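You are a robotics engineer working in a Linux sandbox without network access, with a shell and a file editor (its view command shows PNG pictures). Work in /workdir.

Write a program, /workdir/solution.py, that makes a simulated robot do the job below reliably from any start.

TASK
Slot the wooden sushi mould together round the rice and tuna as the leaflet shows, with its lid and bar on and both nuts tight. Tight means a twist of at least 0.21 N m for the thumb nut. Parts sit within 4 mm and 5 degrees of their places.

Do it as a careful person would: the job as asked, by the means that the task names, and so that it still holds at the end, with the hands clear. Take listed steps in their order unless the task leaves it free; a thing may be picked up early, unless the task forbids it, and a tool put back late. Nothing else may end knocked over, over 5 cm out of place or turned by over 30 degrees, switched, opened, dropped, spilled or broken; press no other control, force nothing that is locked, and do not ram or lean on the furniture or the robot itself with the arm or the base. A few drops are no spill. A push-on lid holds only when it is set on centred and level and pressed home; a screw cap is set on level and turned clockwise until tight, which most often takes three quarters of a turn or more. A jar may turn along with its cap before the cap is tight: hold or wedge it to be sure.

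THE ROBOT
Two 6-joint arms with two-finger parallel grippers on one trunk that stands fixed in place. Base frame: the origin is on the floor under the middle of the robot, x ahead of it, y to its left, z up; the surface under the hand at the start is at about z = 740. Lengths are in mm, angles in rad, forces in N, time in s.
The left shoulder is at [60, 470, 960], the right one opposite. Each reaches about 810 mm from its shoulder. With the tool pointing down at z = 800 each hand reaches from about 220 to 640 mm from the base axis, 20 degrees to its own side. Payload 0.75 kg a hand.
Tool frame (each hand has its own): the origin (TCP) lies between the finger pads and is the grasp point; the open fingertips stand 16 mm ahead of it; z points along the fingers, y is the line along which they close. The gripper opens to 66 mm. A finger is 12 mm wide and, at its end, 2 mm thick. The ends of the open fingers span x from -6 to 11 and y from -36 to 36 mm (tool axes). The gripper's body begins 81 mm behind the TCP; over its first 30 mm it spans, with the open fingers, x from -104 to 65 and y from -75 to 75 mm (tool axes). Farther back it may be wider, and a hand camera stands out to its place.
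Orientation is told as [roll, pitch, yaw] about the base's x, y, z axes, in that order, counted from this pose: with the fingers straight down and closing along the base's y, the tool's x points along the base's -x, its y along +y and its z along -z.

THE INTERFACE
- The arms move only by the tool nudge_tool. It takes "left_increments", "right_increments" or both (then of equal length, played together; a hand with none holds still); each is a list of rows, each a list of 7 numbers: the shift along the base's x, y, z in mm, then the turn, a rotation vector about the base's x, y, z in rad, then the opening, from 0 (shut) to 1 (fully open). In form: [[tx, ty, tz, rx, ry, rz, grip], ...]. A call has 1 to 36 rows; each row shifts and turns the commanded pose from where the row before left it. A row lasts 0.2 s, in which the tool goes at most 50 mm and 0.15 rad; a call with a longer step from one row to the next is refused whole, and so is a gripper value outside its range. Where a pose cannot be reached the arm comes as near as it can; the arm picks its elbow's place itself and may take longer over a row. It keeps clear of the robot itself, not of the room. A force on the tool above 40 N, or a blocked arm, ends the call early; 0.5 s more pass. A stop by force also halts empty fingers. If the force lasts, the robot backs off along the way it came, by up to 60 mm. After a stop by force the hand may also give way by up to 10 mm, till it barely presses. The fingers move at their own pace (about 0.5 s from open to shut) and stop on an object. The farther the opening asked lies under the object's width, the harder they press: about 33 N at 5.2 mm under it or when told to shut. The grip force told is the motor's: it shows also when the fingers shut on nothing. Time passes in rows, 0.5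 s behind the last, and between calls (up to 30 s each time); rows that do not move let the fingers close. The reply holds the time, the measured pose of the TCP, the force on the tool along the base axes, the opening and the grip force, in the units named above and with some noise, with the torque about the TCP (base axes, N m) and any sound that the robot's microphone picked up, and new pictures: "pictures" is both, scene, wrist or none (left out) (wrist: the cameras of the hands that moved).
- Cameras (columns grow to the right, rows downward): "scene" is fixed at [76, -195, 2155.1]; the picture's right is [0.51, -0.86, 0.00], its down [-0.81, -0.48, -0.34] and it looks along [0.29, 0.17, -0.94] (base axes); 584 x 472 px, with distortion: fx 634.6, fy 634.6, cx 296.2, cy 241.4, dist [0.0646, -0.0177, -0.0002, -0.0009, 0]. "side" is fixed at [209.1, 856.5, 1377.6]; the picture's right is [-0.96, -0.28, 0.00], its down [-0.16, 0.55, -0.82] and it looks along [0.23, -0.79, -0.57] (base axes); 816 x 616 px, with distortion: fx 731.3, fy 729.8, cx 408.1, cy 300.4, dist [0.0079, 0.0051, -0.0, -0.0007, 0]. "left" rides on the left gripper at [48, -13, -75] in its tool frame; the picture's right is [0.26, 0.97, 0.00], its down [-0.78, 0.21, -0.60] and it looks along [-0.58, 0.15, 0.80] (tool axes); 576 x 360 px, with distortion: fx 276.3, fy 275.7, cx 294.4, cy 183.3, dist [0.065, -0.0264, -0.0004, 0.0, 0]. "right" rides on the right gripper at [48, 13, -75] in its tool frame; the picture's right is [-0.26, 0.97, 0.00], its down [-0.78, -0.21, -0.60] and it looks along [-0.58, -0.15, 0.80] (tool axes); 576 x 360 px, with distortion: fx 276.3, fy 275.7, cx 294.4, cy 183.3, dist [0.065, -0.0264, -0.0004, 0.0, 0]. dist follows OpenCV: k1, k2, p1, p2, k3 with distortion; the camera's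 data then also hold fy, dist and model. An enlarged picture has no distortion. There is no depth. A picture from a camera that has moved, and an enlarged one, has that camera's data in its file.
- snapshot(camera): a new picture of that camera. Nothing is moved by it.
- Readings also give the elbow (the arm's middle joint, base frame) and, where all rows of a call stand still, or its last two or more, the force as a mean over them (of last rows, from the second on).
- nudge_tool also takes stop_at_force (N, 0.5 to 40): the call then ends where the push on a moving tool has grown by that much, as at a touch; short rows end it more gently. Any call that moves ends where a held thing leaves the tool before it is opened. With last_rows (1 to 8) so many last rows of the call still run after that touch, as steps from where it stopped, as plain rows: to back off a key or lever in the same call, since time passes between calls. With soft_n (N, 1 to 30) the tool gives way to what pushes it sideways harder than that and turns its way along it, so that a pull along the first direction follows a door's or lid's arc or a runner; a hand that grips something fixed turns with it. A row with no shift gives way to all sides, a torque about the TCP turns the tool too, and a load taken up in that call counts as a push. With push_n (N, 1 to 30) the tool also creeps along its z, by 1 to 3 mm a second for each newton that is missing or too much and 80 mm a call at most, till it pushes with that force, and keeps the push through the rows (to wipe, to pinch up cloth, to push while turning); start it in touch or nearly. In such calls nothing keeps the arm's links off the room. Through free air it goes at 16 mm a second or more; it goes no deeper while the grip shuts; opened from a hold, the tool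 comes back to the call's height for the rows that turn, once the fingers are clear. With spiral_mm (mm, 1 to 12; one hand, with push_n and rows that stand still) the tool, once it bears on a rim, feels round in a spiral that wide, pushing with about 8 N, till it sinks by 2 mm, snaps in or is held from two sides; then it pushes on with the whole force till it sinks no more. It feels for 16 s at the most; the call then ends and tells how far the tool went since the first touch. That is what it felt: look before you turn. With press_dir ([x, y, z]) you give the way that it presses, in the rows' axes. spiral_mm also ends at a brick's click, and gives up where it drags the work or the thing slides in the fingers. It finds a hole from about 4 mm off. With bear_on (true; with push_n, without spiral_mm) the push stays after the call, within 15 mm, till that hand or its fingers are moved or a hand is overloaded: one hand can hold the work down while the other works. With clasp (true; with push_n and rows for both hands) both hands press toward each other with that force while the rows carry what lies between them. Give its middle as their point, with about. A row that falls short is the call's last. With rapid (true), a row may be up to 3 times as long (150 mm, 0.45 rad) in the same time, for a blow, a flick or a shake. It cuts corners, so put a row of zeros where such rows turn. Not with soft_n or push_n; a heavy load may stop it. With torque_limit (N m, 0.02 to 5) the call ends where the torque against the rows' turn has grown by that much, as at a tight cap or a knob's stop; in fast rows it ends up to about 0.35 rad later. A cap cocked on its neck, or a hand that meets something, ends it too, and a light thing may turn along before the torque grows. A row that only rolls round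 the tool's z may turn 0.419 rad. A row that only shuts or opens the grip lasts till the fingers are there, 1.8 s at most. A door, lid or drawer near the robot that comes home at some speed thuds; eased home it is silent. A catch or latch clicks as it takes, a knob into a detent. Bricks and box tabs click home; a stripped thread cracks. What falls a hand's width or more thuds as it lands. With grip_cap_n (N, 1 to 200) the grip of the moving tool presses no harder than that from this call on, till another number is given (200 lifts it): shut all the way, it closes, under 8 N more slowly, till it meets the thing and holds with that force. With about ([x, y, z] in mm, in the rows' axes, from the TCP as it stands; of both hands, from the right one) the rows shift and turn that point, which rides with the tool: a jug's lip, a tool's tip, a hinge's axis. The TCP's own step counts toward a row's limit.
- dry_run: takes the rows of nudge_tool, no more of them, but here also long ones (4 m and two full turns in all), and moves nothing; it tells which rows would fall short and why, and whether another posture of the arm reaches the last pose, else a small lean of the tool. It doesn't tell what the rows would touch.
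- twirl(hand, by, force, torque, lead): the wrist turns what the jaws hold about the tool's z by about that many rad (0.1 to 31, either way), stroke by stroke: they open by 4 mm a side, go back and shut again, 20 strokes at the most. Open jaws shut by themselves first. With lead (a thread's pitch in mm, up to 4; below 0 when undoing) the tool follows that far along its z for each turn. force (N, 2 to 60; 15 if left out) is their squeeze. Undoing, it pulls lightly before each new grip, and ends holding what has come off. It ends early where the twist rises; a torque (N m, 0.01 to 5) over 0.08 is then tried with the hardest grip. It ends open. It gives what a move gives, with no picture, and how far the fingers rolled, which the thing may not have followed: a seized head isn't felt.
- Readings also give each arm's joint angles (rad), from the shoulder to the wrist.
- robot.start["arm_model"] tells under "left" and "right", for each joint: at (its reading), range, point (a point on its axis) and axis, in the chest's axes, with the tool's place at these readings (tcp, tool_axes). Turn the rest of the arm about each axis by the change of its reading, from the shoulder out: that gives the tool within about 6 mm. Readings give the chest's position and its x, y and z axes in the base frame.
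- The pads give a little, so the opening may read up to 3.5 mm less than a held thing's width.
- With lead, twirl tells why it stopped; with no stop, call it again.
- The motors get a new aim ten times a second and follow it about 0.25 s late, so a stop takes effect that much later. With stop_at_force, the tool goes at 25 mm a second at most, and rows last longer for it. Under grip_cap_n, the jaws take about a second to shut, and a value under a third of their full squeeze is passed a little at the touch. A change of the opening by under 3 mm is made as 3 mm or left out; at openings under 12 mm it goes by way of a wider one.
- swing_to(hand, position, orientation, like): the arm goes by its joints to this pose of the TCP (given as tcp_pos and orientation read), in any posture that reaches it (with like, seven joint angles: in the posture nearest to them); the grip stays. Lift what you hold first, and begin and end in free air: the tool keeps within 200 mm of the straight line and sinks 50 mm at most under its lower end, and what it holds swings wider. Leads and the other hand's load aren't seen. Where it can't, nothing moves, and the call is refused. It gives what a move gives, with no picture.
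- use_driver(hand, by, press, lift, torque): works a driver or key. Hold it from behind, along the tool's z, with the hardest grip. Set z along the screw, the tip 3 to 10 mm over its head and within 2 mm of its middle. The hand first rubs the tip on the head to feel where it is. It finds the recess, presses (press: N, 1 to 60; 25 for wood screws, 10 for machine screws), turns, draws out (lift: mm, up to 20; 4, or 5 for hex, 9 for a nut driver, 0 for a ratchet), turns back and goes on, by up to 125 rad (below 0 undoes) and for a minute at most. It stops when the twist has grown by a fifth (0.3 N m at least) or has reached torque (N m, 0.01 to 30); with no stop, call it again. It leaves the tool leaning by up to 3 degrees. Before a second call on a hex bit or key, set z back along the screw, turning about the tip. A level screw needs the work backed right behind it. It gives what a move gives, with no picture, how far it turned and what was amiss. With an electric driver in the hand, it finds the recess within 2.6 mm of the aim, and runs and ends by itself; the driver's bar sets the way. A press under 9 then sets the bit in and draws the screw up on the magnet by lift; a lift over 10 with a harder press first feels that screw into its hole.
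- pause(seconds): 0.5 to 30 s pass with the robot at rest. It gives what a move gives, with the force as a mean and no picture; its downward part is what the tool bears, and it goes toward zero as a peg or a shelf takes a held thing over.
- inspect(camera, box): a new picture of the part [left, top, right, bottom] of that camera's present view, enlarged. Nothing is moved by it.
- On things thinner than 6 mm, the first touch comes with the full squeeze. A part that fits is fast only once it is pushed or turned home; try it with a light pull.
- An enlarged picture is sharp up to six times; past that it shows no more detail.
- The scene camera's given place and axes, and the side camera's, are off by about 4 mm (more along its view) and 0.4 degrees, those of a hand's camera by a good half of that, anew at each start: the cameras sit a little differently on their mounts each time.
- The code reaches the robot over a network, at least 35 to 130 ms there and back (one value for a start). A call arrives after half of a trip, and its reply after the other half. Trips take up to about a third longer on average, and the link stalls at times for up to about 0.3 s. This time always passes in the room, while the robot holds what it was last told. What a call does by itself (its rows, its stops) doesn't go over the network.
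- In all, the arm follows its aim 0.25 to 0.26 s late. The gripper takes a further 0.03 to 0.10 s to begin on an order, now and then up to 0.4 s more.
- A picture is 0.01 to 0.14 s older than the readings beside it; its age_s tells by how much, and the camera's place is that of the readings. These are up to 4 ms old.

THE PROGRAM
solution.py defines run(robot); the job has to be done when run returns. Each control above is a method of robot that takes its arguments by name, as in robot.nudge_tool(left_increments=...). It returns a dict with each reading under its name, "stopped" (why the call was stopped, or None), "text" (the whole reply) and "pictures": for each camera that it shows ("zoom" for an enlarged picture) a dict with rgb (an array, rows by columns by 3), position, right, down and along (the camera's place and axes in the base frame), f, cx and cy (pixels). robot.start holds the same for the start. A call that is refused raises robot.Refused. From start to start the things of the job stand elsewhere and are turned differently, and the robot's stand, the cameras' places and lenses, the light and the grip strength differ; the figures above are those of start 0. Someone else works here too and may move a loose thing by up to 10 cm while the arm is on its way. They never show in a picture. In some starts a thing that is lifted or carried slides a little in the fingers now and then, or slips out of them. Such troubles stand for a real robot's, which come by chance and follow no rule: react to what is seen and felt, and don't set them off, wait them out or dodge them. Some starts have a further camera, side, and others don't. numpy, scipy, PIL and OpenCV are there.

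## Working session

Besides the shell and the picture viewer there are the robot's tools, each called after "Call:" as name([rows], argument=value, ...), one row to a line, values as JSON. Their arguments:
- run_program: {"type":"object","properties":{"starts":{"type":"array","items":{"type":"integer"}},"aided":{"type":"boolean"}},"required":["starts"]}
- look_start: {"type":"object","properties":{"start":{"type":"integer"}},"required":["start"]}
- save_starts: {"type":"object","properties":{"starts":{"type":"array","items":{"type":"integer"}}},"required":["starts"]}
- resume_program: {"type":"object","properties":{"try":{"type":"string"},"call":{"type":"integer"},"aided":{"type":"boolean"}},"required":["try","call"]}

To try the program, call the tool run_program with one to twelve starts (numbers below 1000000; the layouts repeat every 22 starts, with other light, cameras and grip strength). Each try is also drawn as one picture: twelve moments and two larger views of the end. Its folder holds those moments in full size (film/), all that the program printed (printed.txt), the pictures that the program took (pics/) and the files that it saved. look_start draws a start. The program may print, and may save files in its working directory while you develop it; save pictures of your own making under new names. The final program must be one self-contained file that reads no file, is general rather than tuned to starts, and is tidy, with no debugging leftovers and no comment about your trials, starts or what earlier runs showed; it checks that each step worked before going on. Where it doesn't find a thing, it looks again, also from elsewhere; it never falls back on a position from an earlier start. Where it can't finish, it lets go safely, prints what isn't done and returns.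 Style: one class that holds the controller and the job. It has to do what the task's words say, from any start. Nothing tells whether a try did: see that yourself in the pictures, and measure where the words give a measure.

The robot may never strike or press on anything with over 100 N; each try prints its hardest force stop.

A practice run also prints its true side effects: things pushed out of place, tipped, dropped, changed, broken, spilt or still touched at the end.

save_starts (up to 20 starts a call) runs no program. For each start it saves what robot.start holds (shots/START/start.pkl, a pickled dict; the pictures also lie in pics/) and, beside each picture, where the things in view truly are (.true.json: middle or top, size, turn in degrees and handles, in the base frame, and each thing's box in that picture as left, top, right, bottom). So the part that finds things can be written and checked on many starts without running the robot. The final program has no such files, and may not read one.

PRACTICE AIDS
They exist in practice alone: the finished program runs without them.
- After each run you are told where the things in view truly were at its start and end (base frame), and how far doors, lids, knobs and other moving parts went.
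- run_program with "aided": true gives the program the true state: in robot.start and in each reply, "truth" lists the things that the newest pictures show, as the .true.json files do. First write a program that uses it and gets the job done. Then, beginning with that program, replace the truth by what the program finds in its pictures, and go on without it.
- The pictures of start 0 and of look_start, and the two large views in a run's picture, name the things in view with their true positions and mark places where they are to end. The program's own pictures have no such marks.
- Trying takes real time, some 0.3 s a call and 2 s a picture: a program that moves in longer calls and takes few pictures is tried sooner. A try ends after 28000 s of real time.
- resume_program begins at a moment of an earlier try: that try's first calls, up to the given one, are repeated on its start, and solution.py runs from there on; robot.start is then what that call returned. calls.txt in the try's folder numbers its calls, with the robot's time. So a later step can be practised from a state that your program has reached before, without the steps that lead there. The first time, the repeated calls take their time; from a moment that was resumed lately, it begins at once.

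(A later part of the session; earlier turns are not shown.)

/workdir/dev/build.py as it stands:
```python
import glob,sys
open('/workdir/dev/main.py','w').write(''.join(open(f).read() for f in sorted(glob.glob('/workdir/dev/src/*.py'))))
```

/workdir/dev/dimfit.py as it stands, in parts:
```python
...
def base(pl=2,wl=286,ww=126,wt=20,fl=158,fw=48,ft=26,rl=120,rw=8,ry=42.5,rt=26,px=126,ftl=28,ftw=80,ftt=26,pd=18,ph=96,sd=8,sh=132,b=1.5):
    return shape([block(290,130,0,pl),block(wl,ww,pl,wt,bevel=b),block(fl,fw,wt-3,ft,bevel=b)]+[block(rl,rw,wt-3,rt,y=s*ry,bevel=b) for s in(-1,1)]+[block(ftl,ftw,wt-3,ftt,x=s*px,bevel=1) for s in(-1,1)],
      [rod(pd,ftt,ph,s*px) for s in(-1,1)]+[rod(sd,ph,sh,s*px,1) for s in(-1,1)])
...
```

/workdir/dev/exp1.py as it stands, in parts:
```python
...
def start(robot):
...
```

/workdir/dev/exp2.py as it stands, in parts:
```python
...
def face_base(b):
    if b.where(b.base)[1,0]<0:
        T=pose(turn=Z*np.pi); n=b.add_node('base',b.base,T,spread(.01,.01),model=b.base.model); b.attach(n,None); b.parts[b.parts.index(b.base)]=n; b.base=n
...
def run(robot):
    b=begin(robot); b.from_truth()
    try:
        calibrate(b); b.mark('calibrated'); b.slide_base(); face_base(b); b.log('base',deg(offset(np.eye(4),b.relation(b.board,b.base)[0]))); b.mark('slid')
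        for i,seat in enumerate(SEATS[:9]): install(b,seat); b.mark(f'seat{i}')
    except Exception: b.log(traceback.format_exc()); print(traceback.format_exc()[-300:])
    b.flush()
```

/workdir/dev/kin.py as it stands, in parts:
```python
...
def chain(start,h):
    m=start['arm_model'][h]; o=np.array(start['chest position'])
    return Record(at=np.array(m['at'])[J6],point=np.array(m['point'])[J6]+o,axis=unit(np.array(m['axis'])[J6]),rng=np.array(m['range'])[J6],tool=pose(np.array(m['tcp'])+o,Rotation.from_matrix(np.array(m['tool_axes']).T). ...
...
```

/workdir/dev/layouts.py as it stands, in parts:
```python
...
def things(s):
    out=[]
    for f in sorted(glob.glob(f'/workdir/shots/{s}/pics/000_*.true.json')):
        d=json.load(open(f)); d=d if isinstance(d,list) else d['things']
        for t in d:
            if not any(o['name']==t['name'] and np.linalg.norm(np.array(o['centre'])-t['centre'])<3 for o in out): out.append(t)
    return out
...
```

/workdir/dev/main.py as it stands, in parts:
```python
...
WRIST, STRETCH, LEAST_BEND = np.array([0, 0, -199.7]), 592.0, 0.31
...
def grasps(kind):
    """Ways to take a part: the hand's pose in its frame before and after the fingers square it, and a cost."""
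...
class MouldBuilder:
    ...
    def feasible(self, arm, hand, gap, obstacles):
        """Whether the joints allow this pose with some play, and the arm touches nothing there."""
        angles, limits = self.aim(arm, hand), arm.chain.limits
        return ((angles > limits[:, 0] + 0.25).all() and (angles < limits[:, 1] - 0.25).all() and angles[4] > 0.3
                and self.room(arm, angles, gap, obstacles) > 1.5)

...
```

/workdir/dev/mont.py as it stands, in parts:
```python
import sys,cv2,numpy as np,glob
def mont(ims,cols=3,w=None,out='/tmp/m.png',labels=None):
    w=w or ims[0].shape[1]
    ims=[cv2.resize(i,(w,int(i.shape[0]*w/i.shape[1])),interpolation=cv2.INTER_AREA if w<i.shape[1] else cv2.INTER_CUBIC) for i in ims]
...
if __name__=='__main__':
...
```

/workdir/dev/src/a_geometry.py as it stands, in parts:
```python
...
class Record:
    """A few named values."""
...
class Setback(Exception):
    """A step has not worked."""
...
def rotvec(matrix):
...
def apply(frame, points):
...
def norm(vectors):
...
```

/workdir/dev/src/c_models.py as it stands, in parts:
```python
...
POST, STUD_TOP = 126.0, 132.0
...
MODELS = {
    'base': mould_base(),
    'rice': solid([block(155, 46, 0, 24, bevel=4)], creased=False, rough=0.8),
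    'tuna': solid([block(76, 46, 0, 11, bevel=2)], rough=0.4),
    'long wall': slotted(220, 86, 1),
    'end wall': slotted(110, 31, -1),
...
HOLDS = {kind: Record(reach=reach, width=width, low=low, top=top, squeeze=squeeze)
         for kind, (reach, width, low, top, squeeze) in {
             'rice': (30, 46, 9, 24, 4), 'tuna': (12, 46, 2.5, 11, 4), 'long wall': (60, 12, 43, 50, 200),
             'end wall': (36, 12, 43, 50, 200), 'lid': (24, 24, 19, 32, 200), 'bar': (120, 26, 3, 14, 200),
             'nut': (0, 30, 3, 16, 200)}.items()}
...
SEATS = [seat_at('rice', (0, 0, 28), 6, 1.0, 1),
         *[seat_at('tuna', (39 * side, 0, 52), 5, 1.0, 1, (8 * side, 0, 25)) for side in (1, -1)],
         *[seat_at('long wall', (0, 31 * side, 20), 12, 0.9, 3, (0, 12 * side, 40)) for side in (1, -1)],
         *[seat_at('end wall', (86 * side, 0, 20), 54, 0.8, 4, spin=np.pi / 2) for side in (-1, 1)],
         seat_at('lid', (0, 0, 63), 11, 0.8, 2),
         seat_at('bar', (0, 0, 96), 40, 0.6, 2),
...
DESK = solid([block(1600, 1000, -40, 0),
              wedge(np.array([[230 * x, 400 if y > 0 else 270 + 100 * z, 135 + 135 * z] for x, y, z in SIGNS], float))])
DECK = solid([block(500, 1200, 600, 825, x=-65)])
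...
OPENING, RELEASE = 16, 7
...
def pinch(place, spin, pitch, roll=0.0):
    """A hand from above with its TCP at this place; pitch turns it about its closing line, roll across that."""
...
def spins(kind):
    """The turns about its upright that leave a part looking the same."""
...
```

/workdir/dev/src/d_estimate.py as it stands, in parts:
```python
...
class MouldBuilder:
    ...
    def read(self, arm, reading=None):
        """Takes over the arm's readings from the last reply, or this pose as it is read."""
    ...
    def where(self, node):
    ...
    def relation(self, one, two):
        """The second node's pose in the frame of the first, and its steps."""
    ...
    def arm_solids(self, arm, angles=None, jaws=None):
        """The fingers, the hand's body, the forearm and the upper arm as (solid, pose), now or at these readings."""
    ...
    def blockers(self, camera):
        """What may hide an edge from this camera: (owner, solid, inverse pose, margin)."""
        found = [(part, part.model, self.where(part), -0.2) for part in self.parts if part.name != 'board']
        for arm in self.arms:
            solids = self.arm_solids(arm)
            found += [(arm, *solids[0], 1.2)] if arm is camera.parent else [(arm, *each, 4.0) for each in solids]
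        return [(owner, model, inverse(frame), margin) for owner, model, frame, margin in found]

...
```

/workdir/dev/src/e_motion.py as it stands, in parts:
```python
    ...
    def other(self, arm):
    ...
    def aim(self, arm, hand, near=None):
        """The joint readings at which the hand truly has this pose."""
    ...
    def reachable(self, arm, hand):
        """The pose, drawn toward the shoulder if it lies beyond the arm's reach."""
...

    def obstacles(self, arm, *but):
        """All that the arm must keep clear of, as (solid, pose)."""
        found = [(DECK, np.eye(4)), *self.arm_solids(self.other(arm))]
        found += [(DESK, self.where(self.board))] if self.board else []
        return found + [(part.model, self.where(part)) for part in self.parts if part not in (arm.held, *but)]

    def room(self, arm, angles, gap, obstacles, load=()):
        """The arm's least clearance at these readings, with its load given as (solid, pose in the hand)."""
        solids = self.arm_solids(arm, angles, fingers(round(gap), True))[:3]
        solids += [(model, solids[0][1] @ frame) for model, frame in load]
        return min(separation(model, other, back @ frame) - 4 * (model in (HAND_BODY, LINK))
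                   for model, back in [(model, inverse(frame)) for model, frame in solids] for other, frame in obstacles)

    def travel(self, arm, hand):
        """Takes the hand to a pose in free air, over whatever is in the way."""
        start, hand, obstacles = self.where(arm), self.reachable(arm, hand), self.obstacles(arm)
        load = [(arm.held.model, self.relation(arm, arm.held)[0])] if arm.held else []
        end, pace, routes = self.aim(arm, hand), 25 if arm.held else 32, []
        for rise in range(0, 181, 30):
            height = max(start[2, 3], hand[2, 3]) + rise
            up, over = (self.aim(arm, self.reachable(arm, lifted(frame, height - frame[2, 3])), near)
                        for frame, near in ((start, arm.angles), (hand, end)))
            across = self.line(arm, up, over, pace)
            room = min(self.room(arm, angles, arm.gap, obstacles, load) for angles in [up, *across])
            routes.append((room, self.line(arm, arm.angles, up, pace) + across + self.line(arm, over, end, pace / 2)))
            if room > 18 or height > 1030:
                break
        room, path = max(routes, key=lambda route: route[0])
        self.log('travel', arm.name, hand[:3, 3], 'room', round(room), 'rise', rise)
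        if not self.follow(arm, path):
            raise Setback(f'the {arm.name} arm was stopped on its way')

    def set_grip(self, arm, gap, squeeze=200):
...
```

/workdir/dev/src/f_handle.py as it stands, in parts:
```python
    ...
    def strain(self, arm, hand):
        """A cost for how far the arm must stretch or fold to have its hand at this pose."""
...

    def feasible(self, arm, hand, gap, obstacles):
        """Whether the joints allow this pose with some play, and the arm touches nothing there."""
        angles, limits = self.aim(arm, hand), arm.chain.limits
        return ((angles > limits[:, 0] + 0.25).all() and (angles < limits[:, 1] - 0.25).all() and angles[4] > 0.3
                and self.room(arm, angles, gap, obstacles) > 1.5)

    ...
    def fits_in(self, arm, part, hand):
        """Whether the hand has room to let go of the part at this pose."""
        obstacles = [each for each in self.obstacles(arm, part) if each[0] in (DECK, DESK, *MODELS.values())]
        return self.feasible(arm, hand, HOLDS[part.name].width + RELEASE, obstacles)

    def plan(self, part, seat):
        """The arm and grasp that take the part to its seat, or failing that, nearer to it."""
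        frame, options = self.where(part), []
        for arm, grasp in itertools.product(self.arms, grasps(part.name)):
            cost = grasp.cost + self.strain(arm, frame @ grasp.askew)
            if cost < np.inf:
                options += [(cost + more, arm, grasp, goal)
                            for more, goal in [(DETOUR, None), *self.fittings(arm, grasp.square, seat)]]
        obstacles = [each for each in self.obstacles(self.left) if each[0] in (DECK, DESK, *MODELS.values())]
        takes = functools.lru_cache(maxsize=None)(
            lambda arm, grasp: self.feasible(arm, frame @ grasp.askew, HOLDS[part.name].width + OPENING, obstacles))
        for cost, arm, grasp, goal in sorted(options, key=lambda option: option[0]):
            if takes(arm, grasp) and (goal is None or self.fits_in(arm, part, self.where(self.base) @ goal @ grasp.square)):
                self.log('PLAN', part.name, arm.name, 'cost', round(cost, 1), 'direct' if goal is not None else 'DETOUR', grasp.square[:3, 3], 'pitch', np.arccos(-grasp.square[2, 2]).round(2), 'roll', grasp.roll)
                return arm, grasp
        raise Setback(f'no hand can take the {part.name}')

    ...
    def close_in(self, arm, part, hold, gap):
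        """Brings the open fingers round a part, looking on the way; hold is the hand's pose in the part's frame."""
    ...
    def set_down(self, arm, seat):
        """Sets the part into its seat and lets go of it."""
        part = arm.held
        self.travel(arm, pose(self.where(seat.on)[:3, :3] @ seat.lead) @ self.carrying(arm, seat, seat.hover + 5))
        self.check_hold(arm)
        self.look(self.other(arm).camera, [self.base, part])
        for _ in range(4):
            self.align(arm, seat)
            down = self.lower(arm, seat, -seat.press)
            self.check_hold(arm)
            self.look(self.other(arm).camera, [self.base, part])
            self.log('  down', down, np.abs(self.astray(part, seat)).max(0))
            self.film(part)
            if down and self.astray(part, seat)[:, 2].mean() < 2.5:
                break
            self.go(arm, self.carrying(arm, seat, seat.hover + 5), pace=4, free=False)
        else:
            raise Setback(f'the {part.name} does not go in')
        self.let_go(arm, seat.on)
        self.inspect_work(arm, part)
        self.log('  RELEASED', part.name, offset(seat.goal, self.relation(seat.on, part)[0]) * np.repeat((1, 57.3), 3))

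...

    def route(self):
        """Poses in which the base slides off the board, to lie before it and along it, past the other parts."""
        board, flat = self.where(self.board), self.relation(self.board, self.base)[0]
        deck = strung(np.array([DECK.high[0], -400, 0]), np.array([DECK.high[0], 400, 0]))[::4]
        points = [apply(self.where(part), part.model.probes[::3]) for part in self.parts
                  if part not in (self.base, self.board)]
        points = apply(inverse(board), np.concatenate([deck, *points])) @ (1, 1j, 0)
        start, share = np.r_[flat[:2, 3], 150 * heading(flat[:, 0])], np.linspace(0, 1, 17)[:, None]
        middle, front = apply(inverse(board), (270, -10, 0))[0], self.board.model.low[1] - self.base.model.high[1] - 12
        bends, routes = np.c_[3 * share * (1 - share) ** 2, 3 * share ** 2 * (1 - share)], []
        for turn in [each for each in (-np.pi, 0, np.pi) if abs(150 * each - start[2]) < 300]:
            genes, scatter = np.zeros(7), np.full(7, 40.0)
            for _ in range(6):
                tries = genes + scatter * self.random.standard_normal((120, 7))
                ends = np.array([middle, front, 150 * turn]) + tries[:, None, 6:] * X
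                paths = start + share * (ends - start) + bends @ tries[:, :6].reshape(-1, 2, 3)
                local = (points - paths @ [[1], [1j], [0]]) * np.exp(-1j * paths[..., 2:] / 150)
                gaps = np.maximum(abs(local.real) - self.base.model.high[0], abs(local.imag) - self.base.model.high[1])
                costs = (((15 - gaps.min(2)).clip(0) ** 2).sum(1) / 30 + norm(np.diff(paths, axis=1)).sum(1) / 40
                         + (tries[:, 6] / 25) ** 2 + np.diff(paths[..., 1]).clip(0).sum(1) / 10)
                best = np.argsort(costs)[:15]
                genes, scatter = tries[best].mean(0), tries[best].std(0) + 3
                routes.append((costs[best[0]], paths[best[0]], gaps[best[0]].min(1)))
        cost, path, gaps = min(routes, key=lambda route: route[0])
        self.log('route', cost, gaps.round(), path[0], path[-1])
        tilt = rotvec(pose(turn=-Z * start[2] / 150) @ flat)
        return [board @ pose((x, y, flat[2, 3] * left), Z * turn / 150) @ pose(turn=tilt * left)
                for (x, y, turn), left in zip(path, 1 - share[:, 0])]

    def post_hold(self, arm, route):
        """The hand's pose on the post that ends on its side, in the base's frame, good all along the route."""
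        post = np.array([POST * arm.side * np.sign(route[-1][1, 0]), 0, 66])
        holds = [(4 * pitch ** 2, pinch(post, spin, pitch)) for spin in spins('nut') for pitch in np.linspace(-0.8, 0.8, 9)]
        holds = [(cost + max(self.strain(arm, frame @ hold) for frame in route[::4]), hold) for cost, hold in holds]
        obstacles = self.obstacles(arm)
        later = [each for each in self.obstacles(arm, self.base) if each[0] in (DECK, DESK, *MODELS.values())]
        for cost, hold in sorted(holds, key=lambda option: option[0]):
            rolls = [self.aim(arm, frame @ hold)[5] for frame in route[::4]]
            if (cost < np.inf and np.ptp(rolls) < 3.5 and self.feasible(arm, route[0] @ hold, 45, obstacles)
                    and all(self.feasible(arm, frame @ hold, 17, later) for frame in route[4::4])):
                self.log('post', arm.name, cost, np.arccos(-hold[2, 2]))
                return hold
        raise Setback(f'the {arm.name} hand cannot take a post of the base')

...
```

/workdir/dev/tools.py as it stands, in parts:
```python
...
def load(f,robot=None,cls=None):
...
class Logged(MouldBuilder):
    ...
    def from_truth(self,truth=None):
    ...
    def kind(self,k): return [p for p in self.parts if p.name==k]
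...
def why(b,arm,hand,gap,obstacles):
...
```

```bash
cd /workdir/dev; cat > ed.py <<'E'
def sub(f,a,b):
    f='/workdir/dev/'+f; s=open(f).read(); assert s.count(a)==1,(f,s.count(a),a); open(f,'w').write(s.replace(a,b))
def swap(f,start,end,new):
    f='/workdir/dev/'+f; s=open(f).read(); a=s.index(start); b=s.index(end,a+1) if end else len(s); open(f,'w').write(s[:a]+new+s[b:])
A='src/a_geometry.py';B='src/b_vision.py';C='src/c_models.py';D='src/d_estimate.py';M='src/e_motion.py';H='src/f_handle.py';J='src/g_job.py'
E
python - <<'E'
from ed import *
swap(M,"    def obstacles(self, arm","    def room(",'''    def obstacles(self, *but):
        """All that the arms must keep clear of, as (solid, pose)."""
        found = [(DECK, np.eye(4))] + [(part.model, self.where(part)) for part in self.parts if part not in but]
        return found + [(DESK, self.where(self.board))] if self.board else found

''')
sub(M,'''        start, hand, obstacles = self.where(arm), self.reachable(arm, hand), self.obstacles(arm)
''','''        start, hand = self.where(arm), self.reachable(arm, hand)
        obstacles = self.obstacles(arm.held) + self.arm_solids(self.other(arm))
''')
sub(H,'''        obstacles = [each for each in self.obstacles(arm, part) if each[0] in (DECK, DESK, *MODELS.values())]
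        return self.feasible(arm, hand, HOLDS[part.name].width + RELEASE, obstacles)''','''        return self.feasible(arm, hand, HOLDS[part.name].width + RELEASE, self.obstacles(part))''')
sub(H,"obstacles = [each for each in self.obstacles(self.left) if each[0] in (DECK, DESK, *MODELS.values())]","obstacles = self.obstacles()")
sub(H,"(270, -10, 0)","(270, -30, 0)")
swap(H,"    def post_hold(self","        for arm in self.arms:\n            self.set_grip(arm, 0)",'''    def post_holds(self, frames, facing):
        """Each hand's pose on a post, in the base's frame, that is good at all these poses of the base; or None."""
        found, obstacles = {}, [self.obstacles(self.base) + [(self.base.model, frame)] for frame in frames]
        for arm in self.arms:
            holds = [(4 * pitch ** 2, pinch((POST * arm.side * facing, 0, 66), spin, pitch))
                     for spin in spins('nut') for pitch in np.linspace(-0.8, 0.8, 9)]
            holds = [(cost + max(self.strain(arm, frame @ hold) for frame in frames), hold) for cost, hold in holds]
            for cost, hold in sorted(holds, key=lambda option: option[0]):
                if cost == np.inf:
                    return None
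                angles = np.array([self.aim(arm, frame @ hold) for frame in frames])
                if np.ptp(angles[:, 5]) < 3 and all(self.feasible(arm, frame @ hold, 45, near, 8)
                                                    for frame, near in zip(frames, obstacles)):
                    found[arm] = hold
                    self.log('post', arm.name, cost, np.arccos(-hold[2, 2]))
                    obstacles = [near + self.arm_solids(arm, each) for near, each in zip(obstacles, angles)]
                    break
            else:
                return None
        return found

    def slide_base(self):
        """Slides the base by its two posts toward where both hands reach all of it, as far as one grasp serves."""
        route = self.route()
        facing = np.sign(route[-1][1, 0])
        for count in (17, 11, 7, 4):
            holds = self.post_holds([route[0], route[count // 2], route[count - 1]], facing)
            if holds:
                break
        else:
            raise Setback('the hands cannot take the posts of the base')
        route = route[:count]
        self.log('stage', count)
        for arm in self.arms:
            self.close_in(arm, self.base, holds[arm], 45)
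''')
sub(H,"def feasible(self, arm, hand, gap, obstacles):","def feasible(self, arm, hand, gap, obstacles, margin=1.5):")
sub(H,"obstacles) > 1.5)","obstacles) > margin)")
sub(H,'''    def route(self):''','''    def base_is_ready(self):
        """Whether the base lies flat on the table, before the board and along it."""
        flat = self.relation(self.board, self.base)[0]
        beyond = apply(flat, self.base.model.box)[:, 1].max() - self.board.model.low[1]
        self.log('ready?', beyond, flat[:3, 3], np.degrees(rotvec(flat)))
        return -35 < beyond < -1 and abs(flat[1, 0]) < 0.15

    def route(self):''')
sub('exp2.py',"b.slide_base(); face_base(b);","\n        for _ in range(4):\n            if not b.base_is_ready(): b.slide_base()\n        face_base(b);")
E
python build.py; cat > /tmp/t.py <<'E'
import sys; sys.path.insert(0,'/workdir/dev')
from tools import *
from layouts import things
from exp2 import face_base
out=[]
def log(s,*a):
    if a[0]=='PLAN' and (a[4]>2.5): out.append(f"{a[1]}:{a[2][0]}{a[4]:.0f}{a[5][0]}")
    if a[0]=='route': out.append(f"gap{a[2].min():.0f}")
Logged.log=log
for s in map(int,sys.argv[1:]):
    st=pickle.load(open(f'/workdir/shots/{s}/start.pkl','rb')); b=Logged(Record(start=st)); b.from_truth(things(s)); out=[]
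    for arm in b.arms: arm.angles=b.aim(arm,pinch((70,190*arm.side,1010),-arm.side*np.pi/2,0))
    t0=time.time()
    for k in range(4):
        r=b.route()
        for count in (17, 11, 7, 4):
            if b.post_holds([r[0], r[count // 2], r[count - 1]], np.sign(r[-1][1,0])): break
        else: out.append('NOHOLD')
        out.append(count); b.base.rest=r[count-1]
        if count==17: break
    face_base(b); out.append(b.where(b.base)[:2,3].round())
    for seat in SEATS:
        part=min([p for p in b.kind(seat.kind) if not p.goal],key=lambda p:norm(b.where(p)[:3,3]-(b.where(b.base)@seat.goal)[:3,3]))
        try: b.plan(part,seat)
        except Setback as e: out.append(str(e).upper())
        part.goal=seat; part.rest=b.where(b.base)@seat.goal
    print(s,*out,f't{time.time()-t0:.0f}')
E
python /tmp/t.py $(seq 0 21)
```

```text
0 gap10 11 gap10 17 [268. -14.] end wall:r3d bar:l13D nut:r6D nut:r6D t2
1 gap16 11 gap14 17 [280. -25.] bar:l5d nut:r6D t2
2 gap13 11 gap13 17 [275. -18.] bar:l15D nut:r6D t2
3 gap9 17 [280. -25.] end wall:r3d bar:l3d nut:r7D t1
4 gap9 17 [264. -18.] end wall:r3d NO HAND CAN TAKE THE BAR nut:r6D t1
5 gap12 17 [264. -22.] bar:l13D nut:r6D t1
6 gap18 17 [282. -25.] NO HAND CAN TAKE THE TUNA end wall:r4d NO HAND CAN TAKE THE BAR nut:r6D NO HAND CAN TAKE THE NUT t1
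7 gap14 17 [280. -24.] lid:l4d bar:l15D nut:r6D t1
8 gap16 17 [280. -25.] bar:l15D nut:r6D t1
9 gap6 17 [280. -25.] bar:l6d NO HAND CAN TAKE THE NUT t1
10 gap15 17 [276. -24.] end wall:r3d bar:l4d nut:r7D nut:r7D t1
11 gap15 17 [280. -28.] lid:l4d bar:l5d nut:r6D t1
12 gap15 17 [280. -30.] bar:l5d nut:r8D t1
13 gap14 17 [280. -23.] bar:l15D nut:r7D nut:r6D t1
14 gap16 17 [335. -19.] end wall:r3d NO HAND CAN TAKE THE END WALL NO HAND CAN TAKE THE BAR nut:r6D t1
15 gap15 17 [280. -22.] lid:l3d bar:r17D nut:r7D t1
16 gap16 17 [280. -27.] lid:l3d bar:l4d nut:r7D nut:r6D t1
17 gap16 17 [280. -27.] end wall:r3d lid:l5d bar:l4d nut:r7D nut:r8D t1
18 gap14 17 [269. -22.] bar:l17D nut:r6D nut:r7D t1
19 gap13 17 [280. -17.] end wall:r3d bar:l6d nut:r8D nut:r7D t1
20 gap14 17 [280. -23.] end wall:r3d bar:l5d nut:r7D nut:r8D t1
21 gap13 17 [331. -28.] end wall:r6d NO HAND CAN TAKE THE BAR nut:r8D t1
```

```bash
cd /workdir/dev; cat > /tmp/t2.py <<'E'
import sys; sys.path.insert(0,'/workdir/dev')
from tools import *
from layouts import things
import collections
for s,k in((4,'bar'),(6,'bar'),(14,'bar'),(21,'bar'),(6,'tuna'),(6,'nut'),(9,'nut'),(14,'end wall')):
    st=pickle.load(open(f'/workdir/shots/{s}/start.pkl','rb')); b=Logged(Record(start=st)); b.quiet=True; b.from_truth(things(s))
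    part=max(b.kind(k),key=lambda p:b.where(p)[0,3]); T=b.where(part); obs=b.obstacles(*[p for p in b.parts if p.name not in('board',k,'nut') or (k=='bar' and p.name in('end wall',))])
    o=sorted([(norm(apply(T@g.askew,WRIST)-a.shoulder),a,g) for a in b.arms for g in grasps(k)],key=lambda o:o[0]); ok=[x for x in o if x[0]<STRETCH]
    print(s,k,T[:3,3],'least',round(o[0][0]),len(ok))
    c=collections.Counter()
    for r,a,g in ok:
        q,room,w=why(b,a,T@g.askew,HOLDS[k].width+16,obs); c[('q4' if q[4]<.3 else 'q5' if abs(q[5])>2.8 else 'ok',w if room<1.5 else 'free',round(np.arccos(-g.square[2,2]),2))]+=1
    print('   ',dict(c))
E
python /tmp/t2.py | sed 's/np.float64//g'
```

```text
4 bar [620. -73. 749.] least 572 37
    {('ok', 'free', (0.6)): 10, ('ok', 'free', (0.45)): 7, ('ok', 'free', (0.75)): 9, ('ok', ('body', 'board'), (0.75)): 3, ('ok', 'free', (0.3)): 4, ('ok', ('body', 'nut'), (0.75)): 2, ('ok', 'free', (0.15)): 2}
6 bar [631. 100. 749.] least 551 70
    {('ok', 'free', (0.75)): 11, ('ok', 'free', (0.6)): 18, ('ok', ('body', 'board'), (0.75)): 10, ('ok', 'free', (0.45)): 14, ('ok', 'free', (0.3)): 9, ('ok', 'free', (0.15)): 5, ('ok', 'free', (0.0)): 2, ('ok', ('body', 'bar'), (0.75)): 1}
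14 bar [696. 267. 749.] least 586 16
    {('ok', 'free', (0.3)): 4, ('ok', 'free', (0.45)): 6, ('ok', 'free', (0.15)): 2, ('ok', 'free', (0.6)): 4}
21 bar [618.  61. 749.] least 547 64
    {('ok', ('body', 'board'), (0.75)): 11, ('ok', 'free', (0.75)): 11, ('ok', 'free', (0.6)): 17, ('ok', 'free', (0.45)): 12, ('ok', 'free', (0.3)): 7, ('ok', 'free', (0.15)): 4, ('ok', 'free', (0.0)): 1, ('ok', ('body', 'bar'), (0.75)): 1}
6 tuna [659.  385.  746.5] least 582 79
    {('ok', 'free', (0.15)): 36, ('ok', 'free', (0.0)): 18, ('ok', 'free', (0.3)): 25}
6 nut [ 658. -142.  749.] least 538 16
    {('q4', 'free', (0.75)): 2, ('ok', 'free', (0.75)): 4, ('ok', ('body', 'nut'), (0.75)): 2, ('ok', 'free', (0.6)): 5, ('q5', 'free', (0.6)): 1, ('ok', 'free', (0.45)): 1, ('q5', 'free', (0.45)): 1}
9 nut [ 668. -202.  745.] least 523 24
    {('q4', ('body', 'board'), (0.75)): 2, ('q4', ('fing', 'board'), (0.75)): 2, ('ok', 'free', (0.6)): 4, ('ok', ('fing', 'board'), (0.6)): 4, ('ok', ('fing', 'board'), (0.75)): 2, ('ok', ('body', 'board'), (0.75)): 2, ('q5', 'free', (0.45)): 1, ('ok', ('fing', 'board'), (0.45)): 4, ('ok', 'free', (0.45)): 3}
14 end wall [ 618. -109.  749.] least 573 34
    {('ok', 'free', (0.75)): 16, ('ok', 'free', (0.6)): 9, ('ok', 'free', (0.3)): 6, ('ok', 'free', (0.45)): 3}
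```

```bash
cd /workdir/dev; python - <<'E'
from ed import *
sub(H,'''        angles, limits = self.aim(arm, hand), arm.chain.limits
        return ((angles > limits[:, 0] + 0.25).all() and (angles < limits[:, 1] - 0.25).all() and angles[4] > 0.3
''','''        angles, (least, most) = self.aim(arm, hand), arm.chain.limits.T
        return ((np.minimum(angles - least, most - angles) > (0.2, 0.05, 0.3, 0.3, 0.2, 0.25)).all() and angles[4] > 0.3
''')
E
python build.py; python /tmp/t.py $(seq 0 21)
```

```text
0 gap10 17 [268. -14.] end wall:r3d bar:l6d nut:r4d nut:r6D t2
1 gap16 17 [280. -22.] bar:l4d nut:r6D t1
2 gap13 11 gap13 17 [275. -18.] bar:l7d nut:r6D t3
3 gap9 17 [280. -25.] end wall:r3d bar:l3d nut:r7D t1
4 gap9 17 [264. -18.] end wall:r3d bar:r18D nut:r6D t1
5 gap12 17 [264. -22.] bar:l6d nut:r6D t1
6 gap18 17 [282. -25.] tuna:l6d end wall:r4d bar:l9d nut:r9D t1
7 gap14 17 [280. -24.] lid:l4d bar:l7d nut:r6D t1
8 gap16 17 [280. -25.] bar:l7d nut:r6D t1
9 gap6 17 [280. -25.] bar:l4d nut:r8D t1
10 gap15 17 [276. -24.] end wall:r3d bar:l3d nut:r7D nut:r7D t1
11 gap15 17 [280. -28.] lid:l4d bar:l4d nut:r6D t1
12 gap15 17 [280. -30.] bar:l4d nut:r8D t1
13 gap14 17 [280. -23.] bar:l7d nut:r7D nut:r6D t1
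14 gap16 17 [335. -19.] end wall:r3d end wall:r10d bar:l19D nut:r6D t1
15 gap15 17 [280. -22.] lid:l3d bar:r8d nut:r7D t1
16 gap16 17 [280. -27.] lid:l3d bar:l3d nut:r7D nut:r6D t1
17 gap16 17 [280. -27.] end wall:r3d lid:l5d bar:l4d nut:r7D nut:r8D t1
18 gap14 17 [269. -22.] bar:l7d nut:r7D t1
19 gap13 17 [280. -17.] end wall:r3d bar:l4d nut:r8D nut:r7D t1
20 gap14 17 [280. -23.] end wall:r3d bar:l4d nut:r7D nut:r8D t1
21 gap13 17 [331. -28.] end wall:r6d bar:l10d nut:r8D t1
```

```bash
cd /workdir; cat > solution.py <<'E'
import sys; sys.path.insert(0,'/workdir/dev')
from exp2 import run
E
python - <<'E'
import pickle
print([s for s in range(40) if 'side' in pickle.load(open(f'/workdir/shots/{s}/start.pkl','rb'))['pictures']])
E
```

```text
[0, 1, 2, 3, 4, 5, 6, 7, 8, 9, 10, 11, 12, 13, 14, 15, 16, 17, 18, 19, 20, 21, 22, 23, 24, 25, 26, 27, 28, 29, 30, 31, 32, 33, 34, 35, 36, 37, 38, 39]
```

Call:
run_program(starts=[0,5,7,11], aided=true)

```text
start 0: the program ran to its end; ended at 217 s after 124 calls; force stops 1, the hardest at 42 N; side effects: press tuna1 broken; press tuna1 is still touched; picture: runs/015_start0/film.png
truly, at the start (base frame, mm): mould base middle [374.0, 71.0, 815.0], turned 156.0 degrees; rice bar middle [353.0, 347.0, 760.0], turned 48.0 degrees; tuna slice middle [500.0, 376.0, 754.0], turned -93.0 degrees; tuna slice middle [494.0, 268.0, 754.0], turned -93.0 degrees; long wall middle [369.0, -232.0, 774.0], turned -93.0 degrees; long wall middle [424.0, -235.0, 774.0], turned -93.0 degrees; end wall middle [486.0, -193.0, 774.0], turned -93.0 degrees; end wall middle [541.0, -195.0, 774.0], turned -93.0 degrees; mould lid middle [634.0, 404.0, 765.0], turned -41.0 degrees; clamp bar middle [558.0, 39.0,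 756.0], turned -93.0 degrees; thumb nut middle [604.0, -266.0, 757.0], turned -157.0 degrees; thumb nut middle [588.0, -348.0, 757.0], turned -64.0 degrees; black cutting board middle [498.0, 42.0, 748.0], turned -93.0 degrees
truly, at the end (base frame, mm): mould base middle [272.0, -9.0, 806.0], turned 88.0 degrees; rice bar middle [272.0, -11.0, 780.0], turned 88.0 degrees; tuna slice middle [500.0, 376.0, 754.0], turned -93.0 degrees; tuna slice middle [548.0, 235.0, 753.0], turned -94.0 degrees; long wall middle [369.0, -232.0, 774.0], turned -93.0 degrees; long wall middle [424.0, -235.0, 774.0], turned -93.0 degrees; end wall middle [486.0, -193.0, 774.0], turned -93.0 degrees; end wall middle [541.0, -196.0, 774.0], turned -93.0 degrees; mould lid middle [634.0, 404.0, 765.0], turned -41.0 degrees; clamp bar middle [558.0, 39.0, 756.0], turned -93.0 degrees; thumb nut middle [604.0, -266.0, 757.0], turned -157.0 degrees; thumb nut middle [588.0, -348.0, 757.0], turned -64.0 degrees; black cutting board middle [498.0, 42.0, 748.0], turned -93.0 degrees; sushi mould leaflet middle [780.0, 70.0, 873.0], turned -90.0 degrees
    self.close_in(arm, part, grasp.askew, hold.width + OPENING)
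    ~~~~~~~~~~~~~^^^^^^^^^^^^^^^^^^^^^^^^^^^^^^^^^^^^^^^^^^^^^^
  File "/workdir/dev/main.py", line 910, in close_in
    raise Setback(f'the fingers do not get round the {part.name}')
main.Setback: the fingers do not get round the tuna

start 5: the program ran to its end; ended at 537 s after 334 calls; force stops 0; side effects: none; picture: runs/015_start5/film.png
truly, at the start (base frame, mm): mould base middle [398.0, 27.0, 815.0], turned -93.0 degrees; rice bar middle [348.0, 354.0, 761.0], turned 137.0 degrees; tuna slice middle [488.0, 412.0, 754.0], turned -24.0 degrees; tuna slice middle [486.0, 235.0, 754.0], turned 29.0 degrees; long wall middle [372.0, -257.0, 774.0], turned -91.0 degrees; long wall middle [427.0, -258.0, 774.0], turned -91.0 degrees; end wall middle [488.0, -214.0, 774.0], turned -91.0 degrees; end wall middle [543.0, -215.0, 774.0], turned -91.0 degrees; mould lid middle [643.0, 298.0, 765.0], turned -21.0 degrees; clamp bar middle [552.0, 20.0, 756.0], turned -91.0 degrees; thumb nut middle [588.0, -249.0, 757.0], turned 87.0 degrees; thumb nut middle [511.0, -318.0, 757.0], turned 163.0 degrees; black cutting board middle [492.0, 21.0, 748.0], turned -91.0 degrees
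truly, at the end (base frame, mm): mould base middle [265.0, -20.0, 806.0], turned -92.0 degrees; rice bar middle [266.0, -22.0, 780.0], turned -92.0 degrees; tuna slice middle [264.0, -60.0, 797.0], turned 89.0 degrees; tuna slice middle [265.0, 20.0, 797.0], turned 88.0 degrees; long wall middle [234.0, -18.0, 788.0], turned 88.0 degrees; long wall middle [296.0, -20.0, 788.0], turned 89.0 degrees; end wall middle [380.0, -63.0, 774.0], turned -91.0 degrees; end wall middle [543.0, -215.0, 774.0], turned -91.0 degrees; mould lid middle [642.0, 298.0, 765.0], turned -21.0 degrees; clamp bar middle [551.0, 19.0, 756.0], turned -91.0 degrees; thumb nut middle [588.0, -249.0, 757.0], turned 87.0 degrees; thumb nut middle [511.0, -318.0, 757.0], turned 163.0 degrees; black cutting board middle [491.0, 20.0, 748.0], turned -91.0 degrees; sushi mould leaflet middle [783.0, 9.0, 873.0], turned -90.0 degrees
              ~~~~~~^^^^^^^^^^^^^^^^
  File "/workdir/dev/main.py", line 935, in pick
    self.check_hold(arm)
    ~~~~~~~~~~~~~~~^^^^^
  File "/workdir/dev/main.py", line 916, in check_hold
    raise Setback(f'the {part.name} is not in the fingers')
main.Setback: the end wall is not in the fingers

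start 7: the program ran to its end; ended at 684 s after 410 calls; force stops 0; side effects: press end1 is still touched; picture: runs/015_start7/film.png
truly, at the start (base frame, mm): mould base middle [452.0, 20.0, 815.0], turned -90.0 degrees; rice bar middle [362.0, 347.0, 761.0], turned -50.0 degrees; tuna slice middle [499.0, 392.0, 754.0], turned 162.0 degrees; tuna slice middle [460.0, 220.0, 754.0], turned 1.0 degrees; long wall middle [392.0, -260.0, 774.0], turned -90.0 degrees; long wall middle [447.0, -260.0, 774.0], turned -90.0 degrees; end wall middle [507.0, -215.0, 774.0], turned -90.0 degrees; end wall middle [562.0, -215.0, 774.0], turned -90.0 degrees; mould lid middle [608.0, 273.0, 765.0], turned -112.0 degrees; clamp bar middle [567.0, 20.0, 756.0], turned -90.0 degrees; thumb nut middle [578.0, -313.0, 757.0], turned -77.0 degrees; thumb nut middle [585.0, -423.0, 748.0], turned 110.0 degrees; black cutting board middle [507.0, 20.0, 748.0], turned -90.0 degrees
truly, at the end (base frame, mm): mould base middle [276.0, -17.0, 806.0], turned -89.0 degrees; rice bar middle [275.0, -18.0, 780.0], turned 91.0 degrees; tuna slice middle [275.0, -57.0, 797.0], turned -89.0 degrees; tuna slice middle [274.0, 23.0, 797.0], turned 91.0 degrees; long wall middle [244.0, -19.0, 788.0], turned 90.0 degrees; long wall middle [307.0, -18.0, 801.0], turned -90.0 degrees; end wall middle [276.0, -104.0, 789.0], turned -180.0 degrees; end wall middle [276.0, 66.0, 839.0], turned 180.0 degrees; mould lid middle [608.0, 273.0, 765.0], turned -112.0 degrees; clamp bar middle [567.0, 20.0, 756.0], turned -90.0 degrees; thumb nut middle [578.0, -313.0, 757.0], turned -77.0 degrees; thumb nut middle [585.0, -423.0, 748.0], turned 110.0 degrees; black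 cutting board middle [507.0, 20.0, 748.0], turned -90.0 degrees; sushi mould leaflet middle [779.0, 92.0, 873.0], turned -91.0 degrees
^^^^^
  File "/workdir/dev/exp2.py", line 19, in install
    b.set_down(arm,s or b.free_spot(arm,seat))
    ~~~~~~~~~~^^^^^^^^^^^^^^^^^^^^^^^^^^^^^^^^
  File "/workdir/dev/main.py", line 1001, in set_down
    raise Setback(f'the {part.name} does not go in')
main.Setback: the end wall does not go in

start 11: the program ran to its end; ended at 403 s after 235 calls; force stops 0; side effects: press long1 is still touched; picture: runs/015_start11/film.png
truly, at the start (base frame, mm): mould base middle [361.0, 35.0, 815.0], turned 5.0 degrees; rice bar middle [367.0, 385.0, 761.0], turned 46.0 degrees; tuna slice middle [500.0, 435.0, 754.0], turned -173.0 degrees; tuna slice middle [503.0, 331.0, 754.0], turned 75.0 degrees; long wall middle [392.0, -210.0, 774.0], turned -90.0 degrees; long wall middle [447.0, -210.0, 774.0], turned -90.0 degrees; end wall middle [507.0, -165.0, 774.0], turned -90.0 degrees; end wall middle [562.0, -165.0, 774.0], turned -90.0 degrees; mould lid middle [640.0, 321.0, 765.0], turned -90.0 degrees; clamp bar middle [567.0, 70.0, 756.0], turned -90.0 degrees; thumb nut middle [582.0, -323.0, 757.0], turned -104.0 degrees; thumb nut middle [520.0, -358.0, 748.0], turned -39.0 degrees; black cutting board middle [507.0, 70.0, 748.0], turned -90.0 degrees
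truly, at the end (base frame, mm): mould base middle [281.0, -30.0, 806.0], turned 90.0 degrees; rice bar middle [280.0, -35.0, 780.0], turned -91.0 degrees; tuna slice middle [285.0, -69.0, 797.0], turned -93.0 degrees; tuna slice middle [285.0, 9.0, 797.0], turned 94.0 degrees; long wall middle [250.0, -30.0, 785.0], turned 89.0 degrees; long wall middle [448.0, -207.0, 810.0], turned -89.0 degrees; end wall middle [507.0, -165.0, 774.0], turned -90.0 degrees; end wall middle [562.0, -165.0, 774.0], turned -90.0 degrees; mould lid middle [640.0, 321.0, 765.0], turned -90.0 degrees; clamp bar middle [567.0, 70.0, 756.0], turned -90.0 degrees; thumb nut middle [582.0, -323.0, 757.0], turned -104.0 degrees; black cutting board middle [507.0, 70.0, 748.0], turned -90.0 degrees; sushi mould leaflet middle [780.0, 70.0, 873.0], turned -90.0 degrees
p2.py", line 19, in install
    b.set_down(arm,s or b.free_spot(arm,seat))
                        ~~~~~~~~~~~^^^^^^^^^^
  File "/workdir/dev/main.py", line 1025, in free_spot
    raise Setback(f'there is no room to put the {part.name} down')
main.Setback: there is no room to put the long wall down
```

```bash
cd /workdir/runs; grep -v "pic \|travel" 015_start0/log.txt | cut -c1-190 | awk '/slide/{n++; if(n%4)next} {print}' | head -70
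```

```text
[21] left [ 0.8  0.3 -0.1 -3.3  0.5 -2.2] [ 1.1 -2.8  1.6 -0.1  0.1 -0.1] [ 0.5 -0.3  0.2 -0.1 -0.1 -0.1] trim [  6.6 -32.4  22.6 -13.  -32.6   3.5]
[39] right [-0.6  0.  -0.6  1.   2.8  0.5] [ 5.3  0.1 -0.7 -0.2  0.2 -0.1] [-2.   0.7  5.1 -0.2 -0.3 -0.2] trim [  7.6 -32.3  26.4 -10.8 -35.5   2.3]
[45] MARK calibrated call 20
[45] ready? 183.8 [ -23.  -124.9    8.8] [   0.1    0.  -111.2]
[45] route 8.07 [15. 18. 19. 16. 16. 17. 20. 20. 21. 24. 27. 28. 25. 14. 15. 22.  9.] [ -23.  -124.9 -291.2] [  59.6 -227.  -471.2]
[45] post left 0.0 0.0
[45] post right 4.02 0.4
[45] stage 17
[61]   close_in [-0.   0.4 -0.3] [ 0.1 -0.   0.1]
[76]   close_in [0.5 0.9 0.5] [-0.1  0.4  0.1]
[81] posts [16.6, 16.6]
[87]   slide [-0.2  1.  -0.6] [-3.1 -1.6] [-1.2  1.4 -1.6] [[4.2, -10.3, -6.4], [10.8, 14.0, -4.8]]
[92]   slide [ 1.2 -0.2 -0.9] [-0.8 -6.2] [-1.6  2.2 -2.2] [[-1.0, -2.2, 6.2], [10.0, 14.8, -2.7]]
[98]   slide [ 0.5 -2.1  0.4] [-2.6 -4.7] [-1.1  1.8 -2.8] [[-8.7, 8.7, 4.1], [7.1, 12.5, -5.5]]
[103]   slide [2.8 1.4 0.3] [ 1.2 -2.1] [-1.7 -2.2 -0.2] [[-2.9, 7.6, -0.3], [2.4, 11.2, -7.9]]
[132] ready? -6.32 [  62.1 -223.    -2.1] [   0.2    0.2 -179.3]
[132] ready? -6.32 [  62.1 -223.    -2.1] [   0.2    0.2 -179.3]
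[132] ready? -6.32 [  62.1 -223.    -2.1] [   0.2    0.2 -179.3]
[132] base [  62.1 -223.    -2.1    0.2    0.2 -179.3]
[132] MARK slid call 72
[132] PLAN rice left cost 0.0 direct [ 3.8  0.  24.7] pitch 0.0 roll 0
[150]   close_in [ 0.5 -0.5 -0.1] [ 0.  -0.2  0. ]
[154]   SHIFTED rice [ 2.1  0.3 -2.2 -0.3 -1.2 -0. ]
[154]   hold 44.6 [ -0.4  -0.6 -26.8  -0.4   1.3  -0.1]
[156]   hold 44.6 [ -0.   -0.6 -26.9  -0.5   1.2  -0.1]
[166]   hold 44.6 [  0.4  -0.7 -27.   -0.6   1.1  -0.1]
[169]   hold 44.6 [ -1.   -0.8 -26.   -1.1   0.9  -0.2]
[169]   align 0 [3.4 2.9 3.8] [3.1 2.6 3.5]
[176]   hold 44.6 [ -1.1  -0.8 -25.7  -1.2   0.8  -0.1]
[176]   align 2 [0.1 0.4 0.3] [0.6 0.7 0.8]
[178]   lower -1 lag -1.1 [0.3 0.8 1.4] [-1.2, 2.1, 4.1]
[178]   SHIFTED rice [ 1.6  0.  -0.9 -0.  -0.9 -0.1]
[178]   hold 44.6 [  0.4  -0.9 -26.7  -1.3   1.5  -0.3]
[178]   down True [0.9 1.  2.4]
[183]   RELEASED rice [-0.1  0.3 -0.8  0.4 -0.1  0.4]
[183] MARK seat0 call 105
[183] PLAN tuna left cost 0.0 direct [ 3.8  0.  18.2] pitch 0.0 roll 0
[200]   close_in [ 0.8  2.4 -7.9] [-0.4 -0.  -0.4]
[203]   close_in [ 0.5  2.8 -6.8] [-0.6 -0.3 -0.4]
[206]   close_in [-0.1  1.4 -6.3] [-0.3 -0.2 -0.2]
[210] STOP time: 210.1 / left_tcp_pos: [496.3, 263.5, 773.7] / left_orientation: [0.0, -0.047, -1.524] / left_contact_force: [-1.9, 1.3, 4.7] / left_moment: [0.05, -0.49, 0.02] / left_finger
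[210]   close_in [-1.6  2.3 -6. ] [-0.5 -0.2 -0.3]
[214]   close_in [-2.3  4.4 -4.7] [-1.8 -0.1  0.1]
[217]   close_in [-1.1  1.6 -4.8] [-0.6 -0.  -0.2]
[217] Traceback (most recent call last):
  File "/workdir/dev/exp2.py", line 28, in run
    for i,seat in enumerate(SEATS[:9]): install(b,seat); b.mark(f'seat{i}')
                                        ~~~~~~~^^^^^^^^
  File "/workdir/dev/exp2.py", line 17, in install
    arm,grasp=b.plan(part,seat); b.watch(b.other(arm)); b.pick(arm,part,grasp); s=b.fitting(arm,seat)
                                                        ~~~~~~^^^^^^^^^^^^^^^^
  File "/workdir/dev/main.py", line 924, in pick
    self.close_in(arm, part, grasp.askew, hold.width + OPENING)
    ~~~~~~~~~~~~~^^^^^^^^^^^^^^^^^^^^^^^^^^^^^^^^^^^^^^^^^^^^^^
  File "/workdir/dev/main.py", line 910, in close_in
    raise Setback(f'the fingers do not get round the {part.name}')
main.Setback: the fingers do not get round the tuna
```

```bash
cd /workdir/runs; grep -A14 "PLAN tuna" 015_start0/log.txt | cut -c1-190; ls 015_start0/fit | tail -9 | head -3; cd 015_start0/fit; python ../../../dev/mont.py 3 560 $(ls | tail -8 | head -3) 001* 002* $(ls 01[5-7]*|tail -1)
```

```text
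[183] PLAN tuna left cost 0.0 direct [ 3.8  0.  18.2] pitch 0.0 roll 0
[184] travel left [493.7 264.9 857. ] room 26 rise 0
[191]     pic 35 left bas57/34 lon75/19 bar75/132 boa78/84 | tun86/59 | tun87/59 |
[192] travel left [493.7 264.9 817. ] room 26 rise 0
[197]     pic 36 left bar74/85 | tun20/98 | tun8/98 |
[200]     pic 37 left tun8/100 bar77/71 | bar77/71 |
[200]   close_in [ 0.8  2.4 -7.9] [-0.4 -0.  -0.4]
[203]     pic 38 left tun11/98 bar79/71 | bar79/71 |
[203]   close_in [ 0.5  2.8 -6.8] [-0.6 -0.3 -0.4]
[206]     pic 39 left tun15/98 bar75/67 | bar79/67 |
[206]   close_in [-0.1  1.4 -6.3] [-0.3 -0.2 -0.2]
[210] STOP time: 210.1 / left_tcp_pos: [496.3, 263.5, 773.7] / left_orientation: [0.0, -0.047, -1.524] / left_contact_force: [-1.9, 1.3, 4.7] / left_moment: [0.05, -0.49, 0.02] / left_finger
[210]     pic 40 left tun10/84 bar76/68 | bar79/68 |
[210]   close_in [-1.6  2.3 -6. ] [-0.5 -0.2 -0.3]
[214]     pic 41 left tun13/80 bar77/71 | bar77/71 |
034_right.jpg
035_left.jpg
036_left.jpg
```

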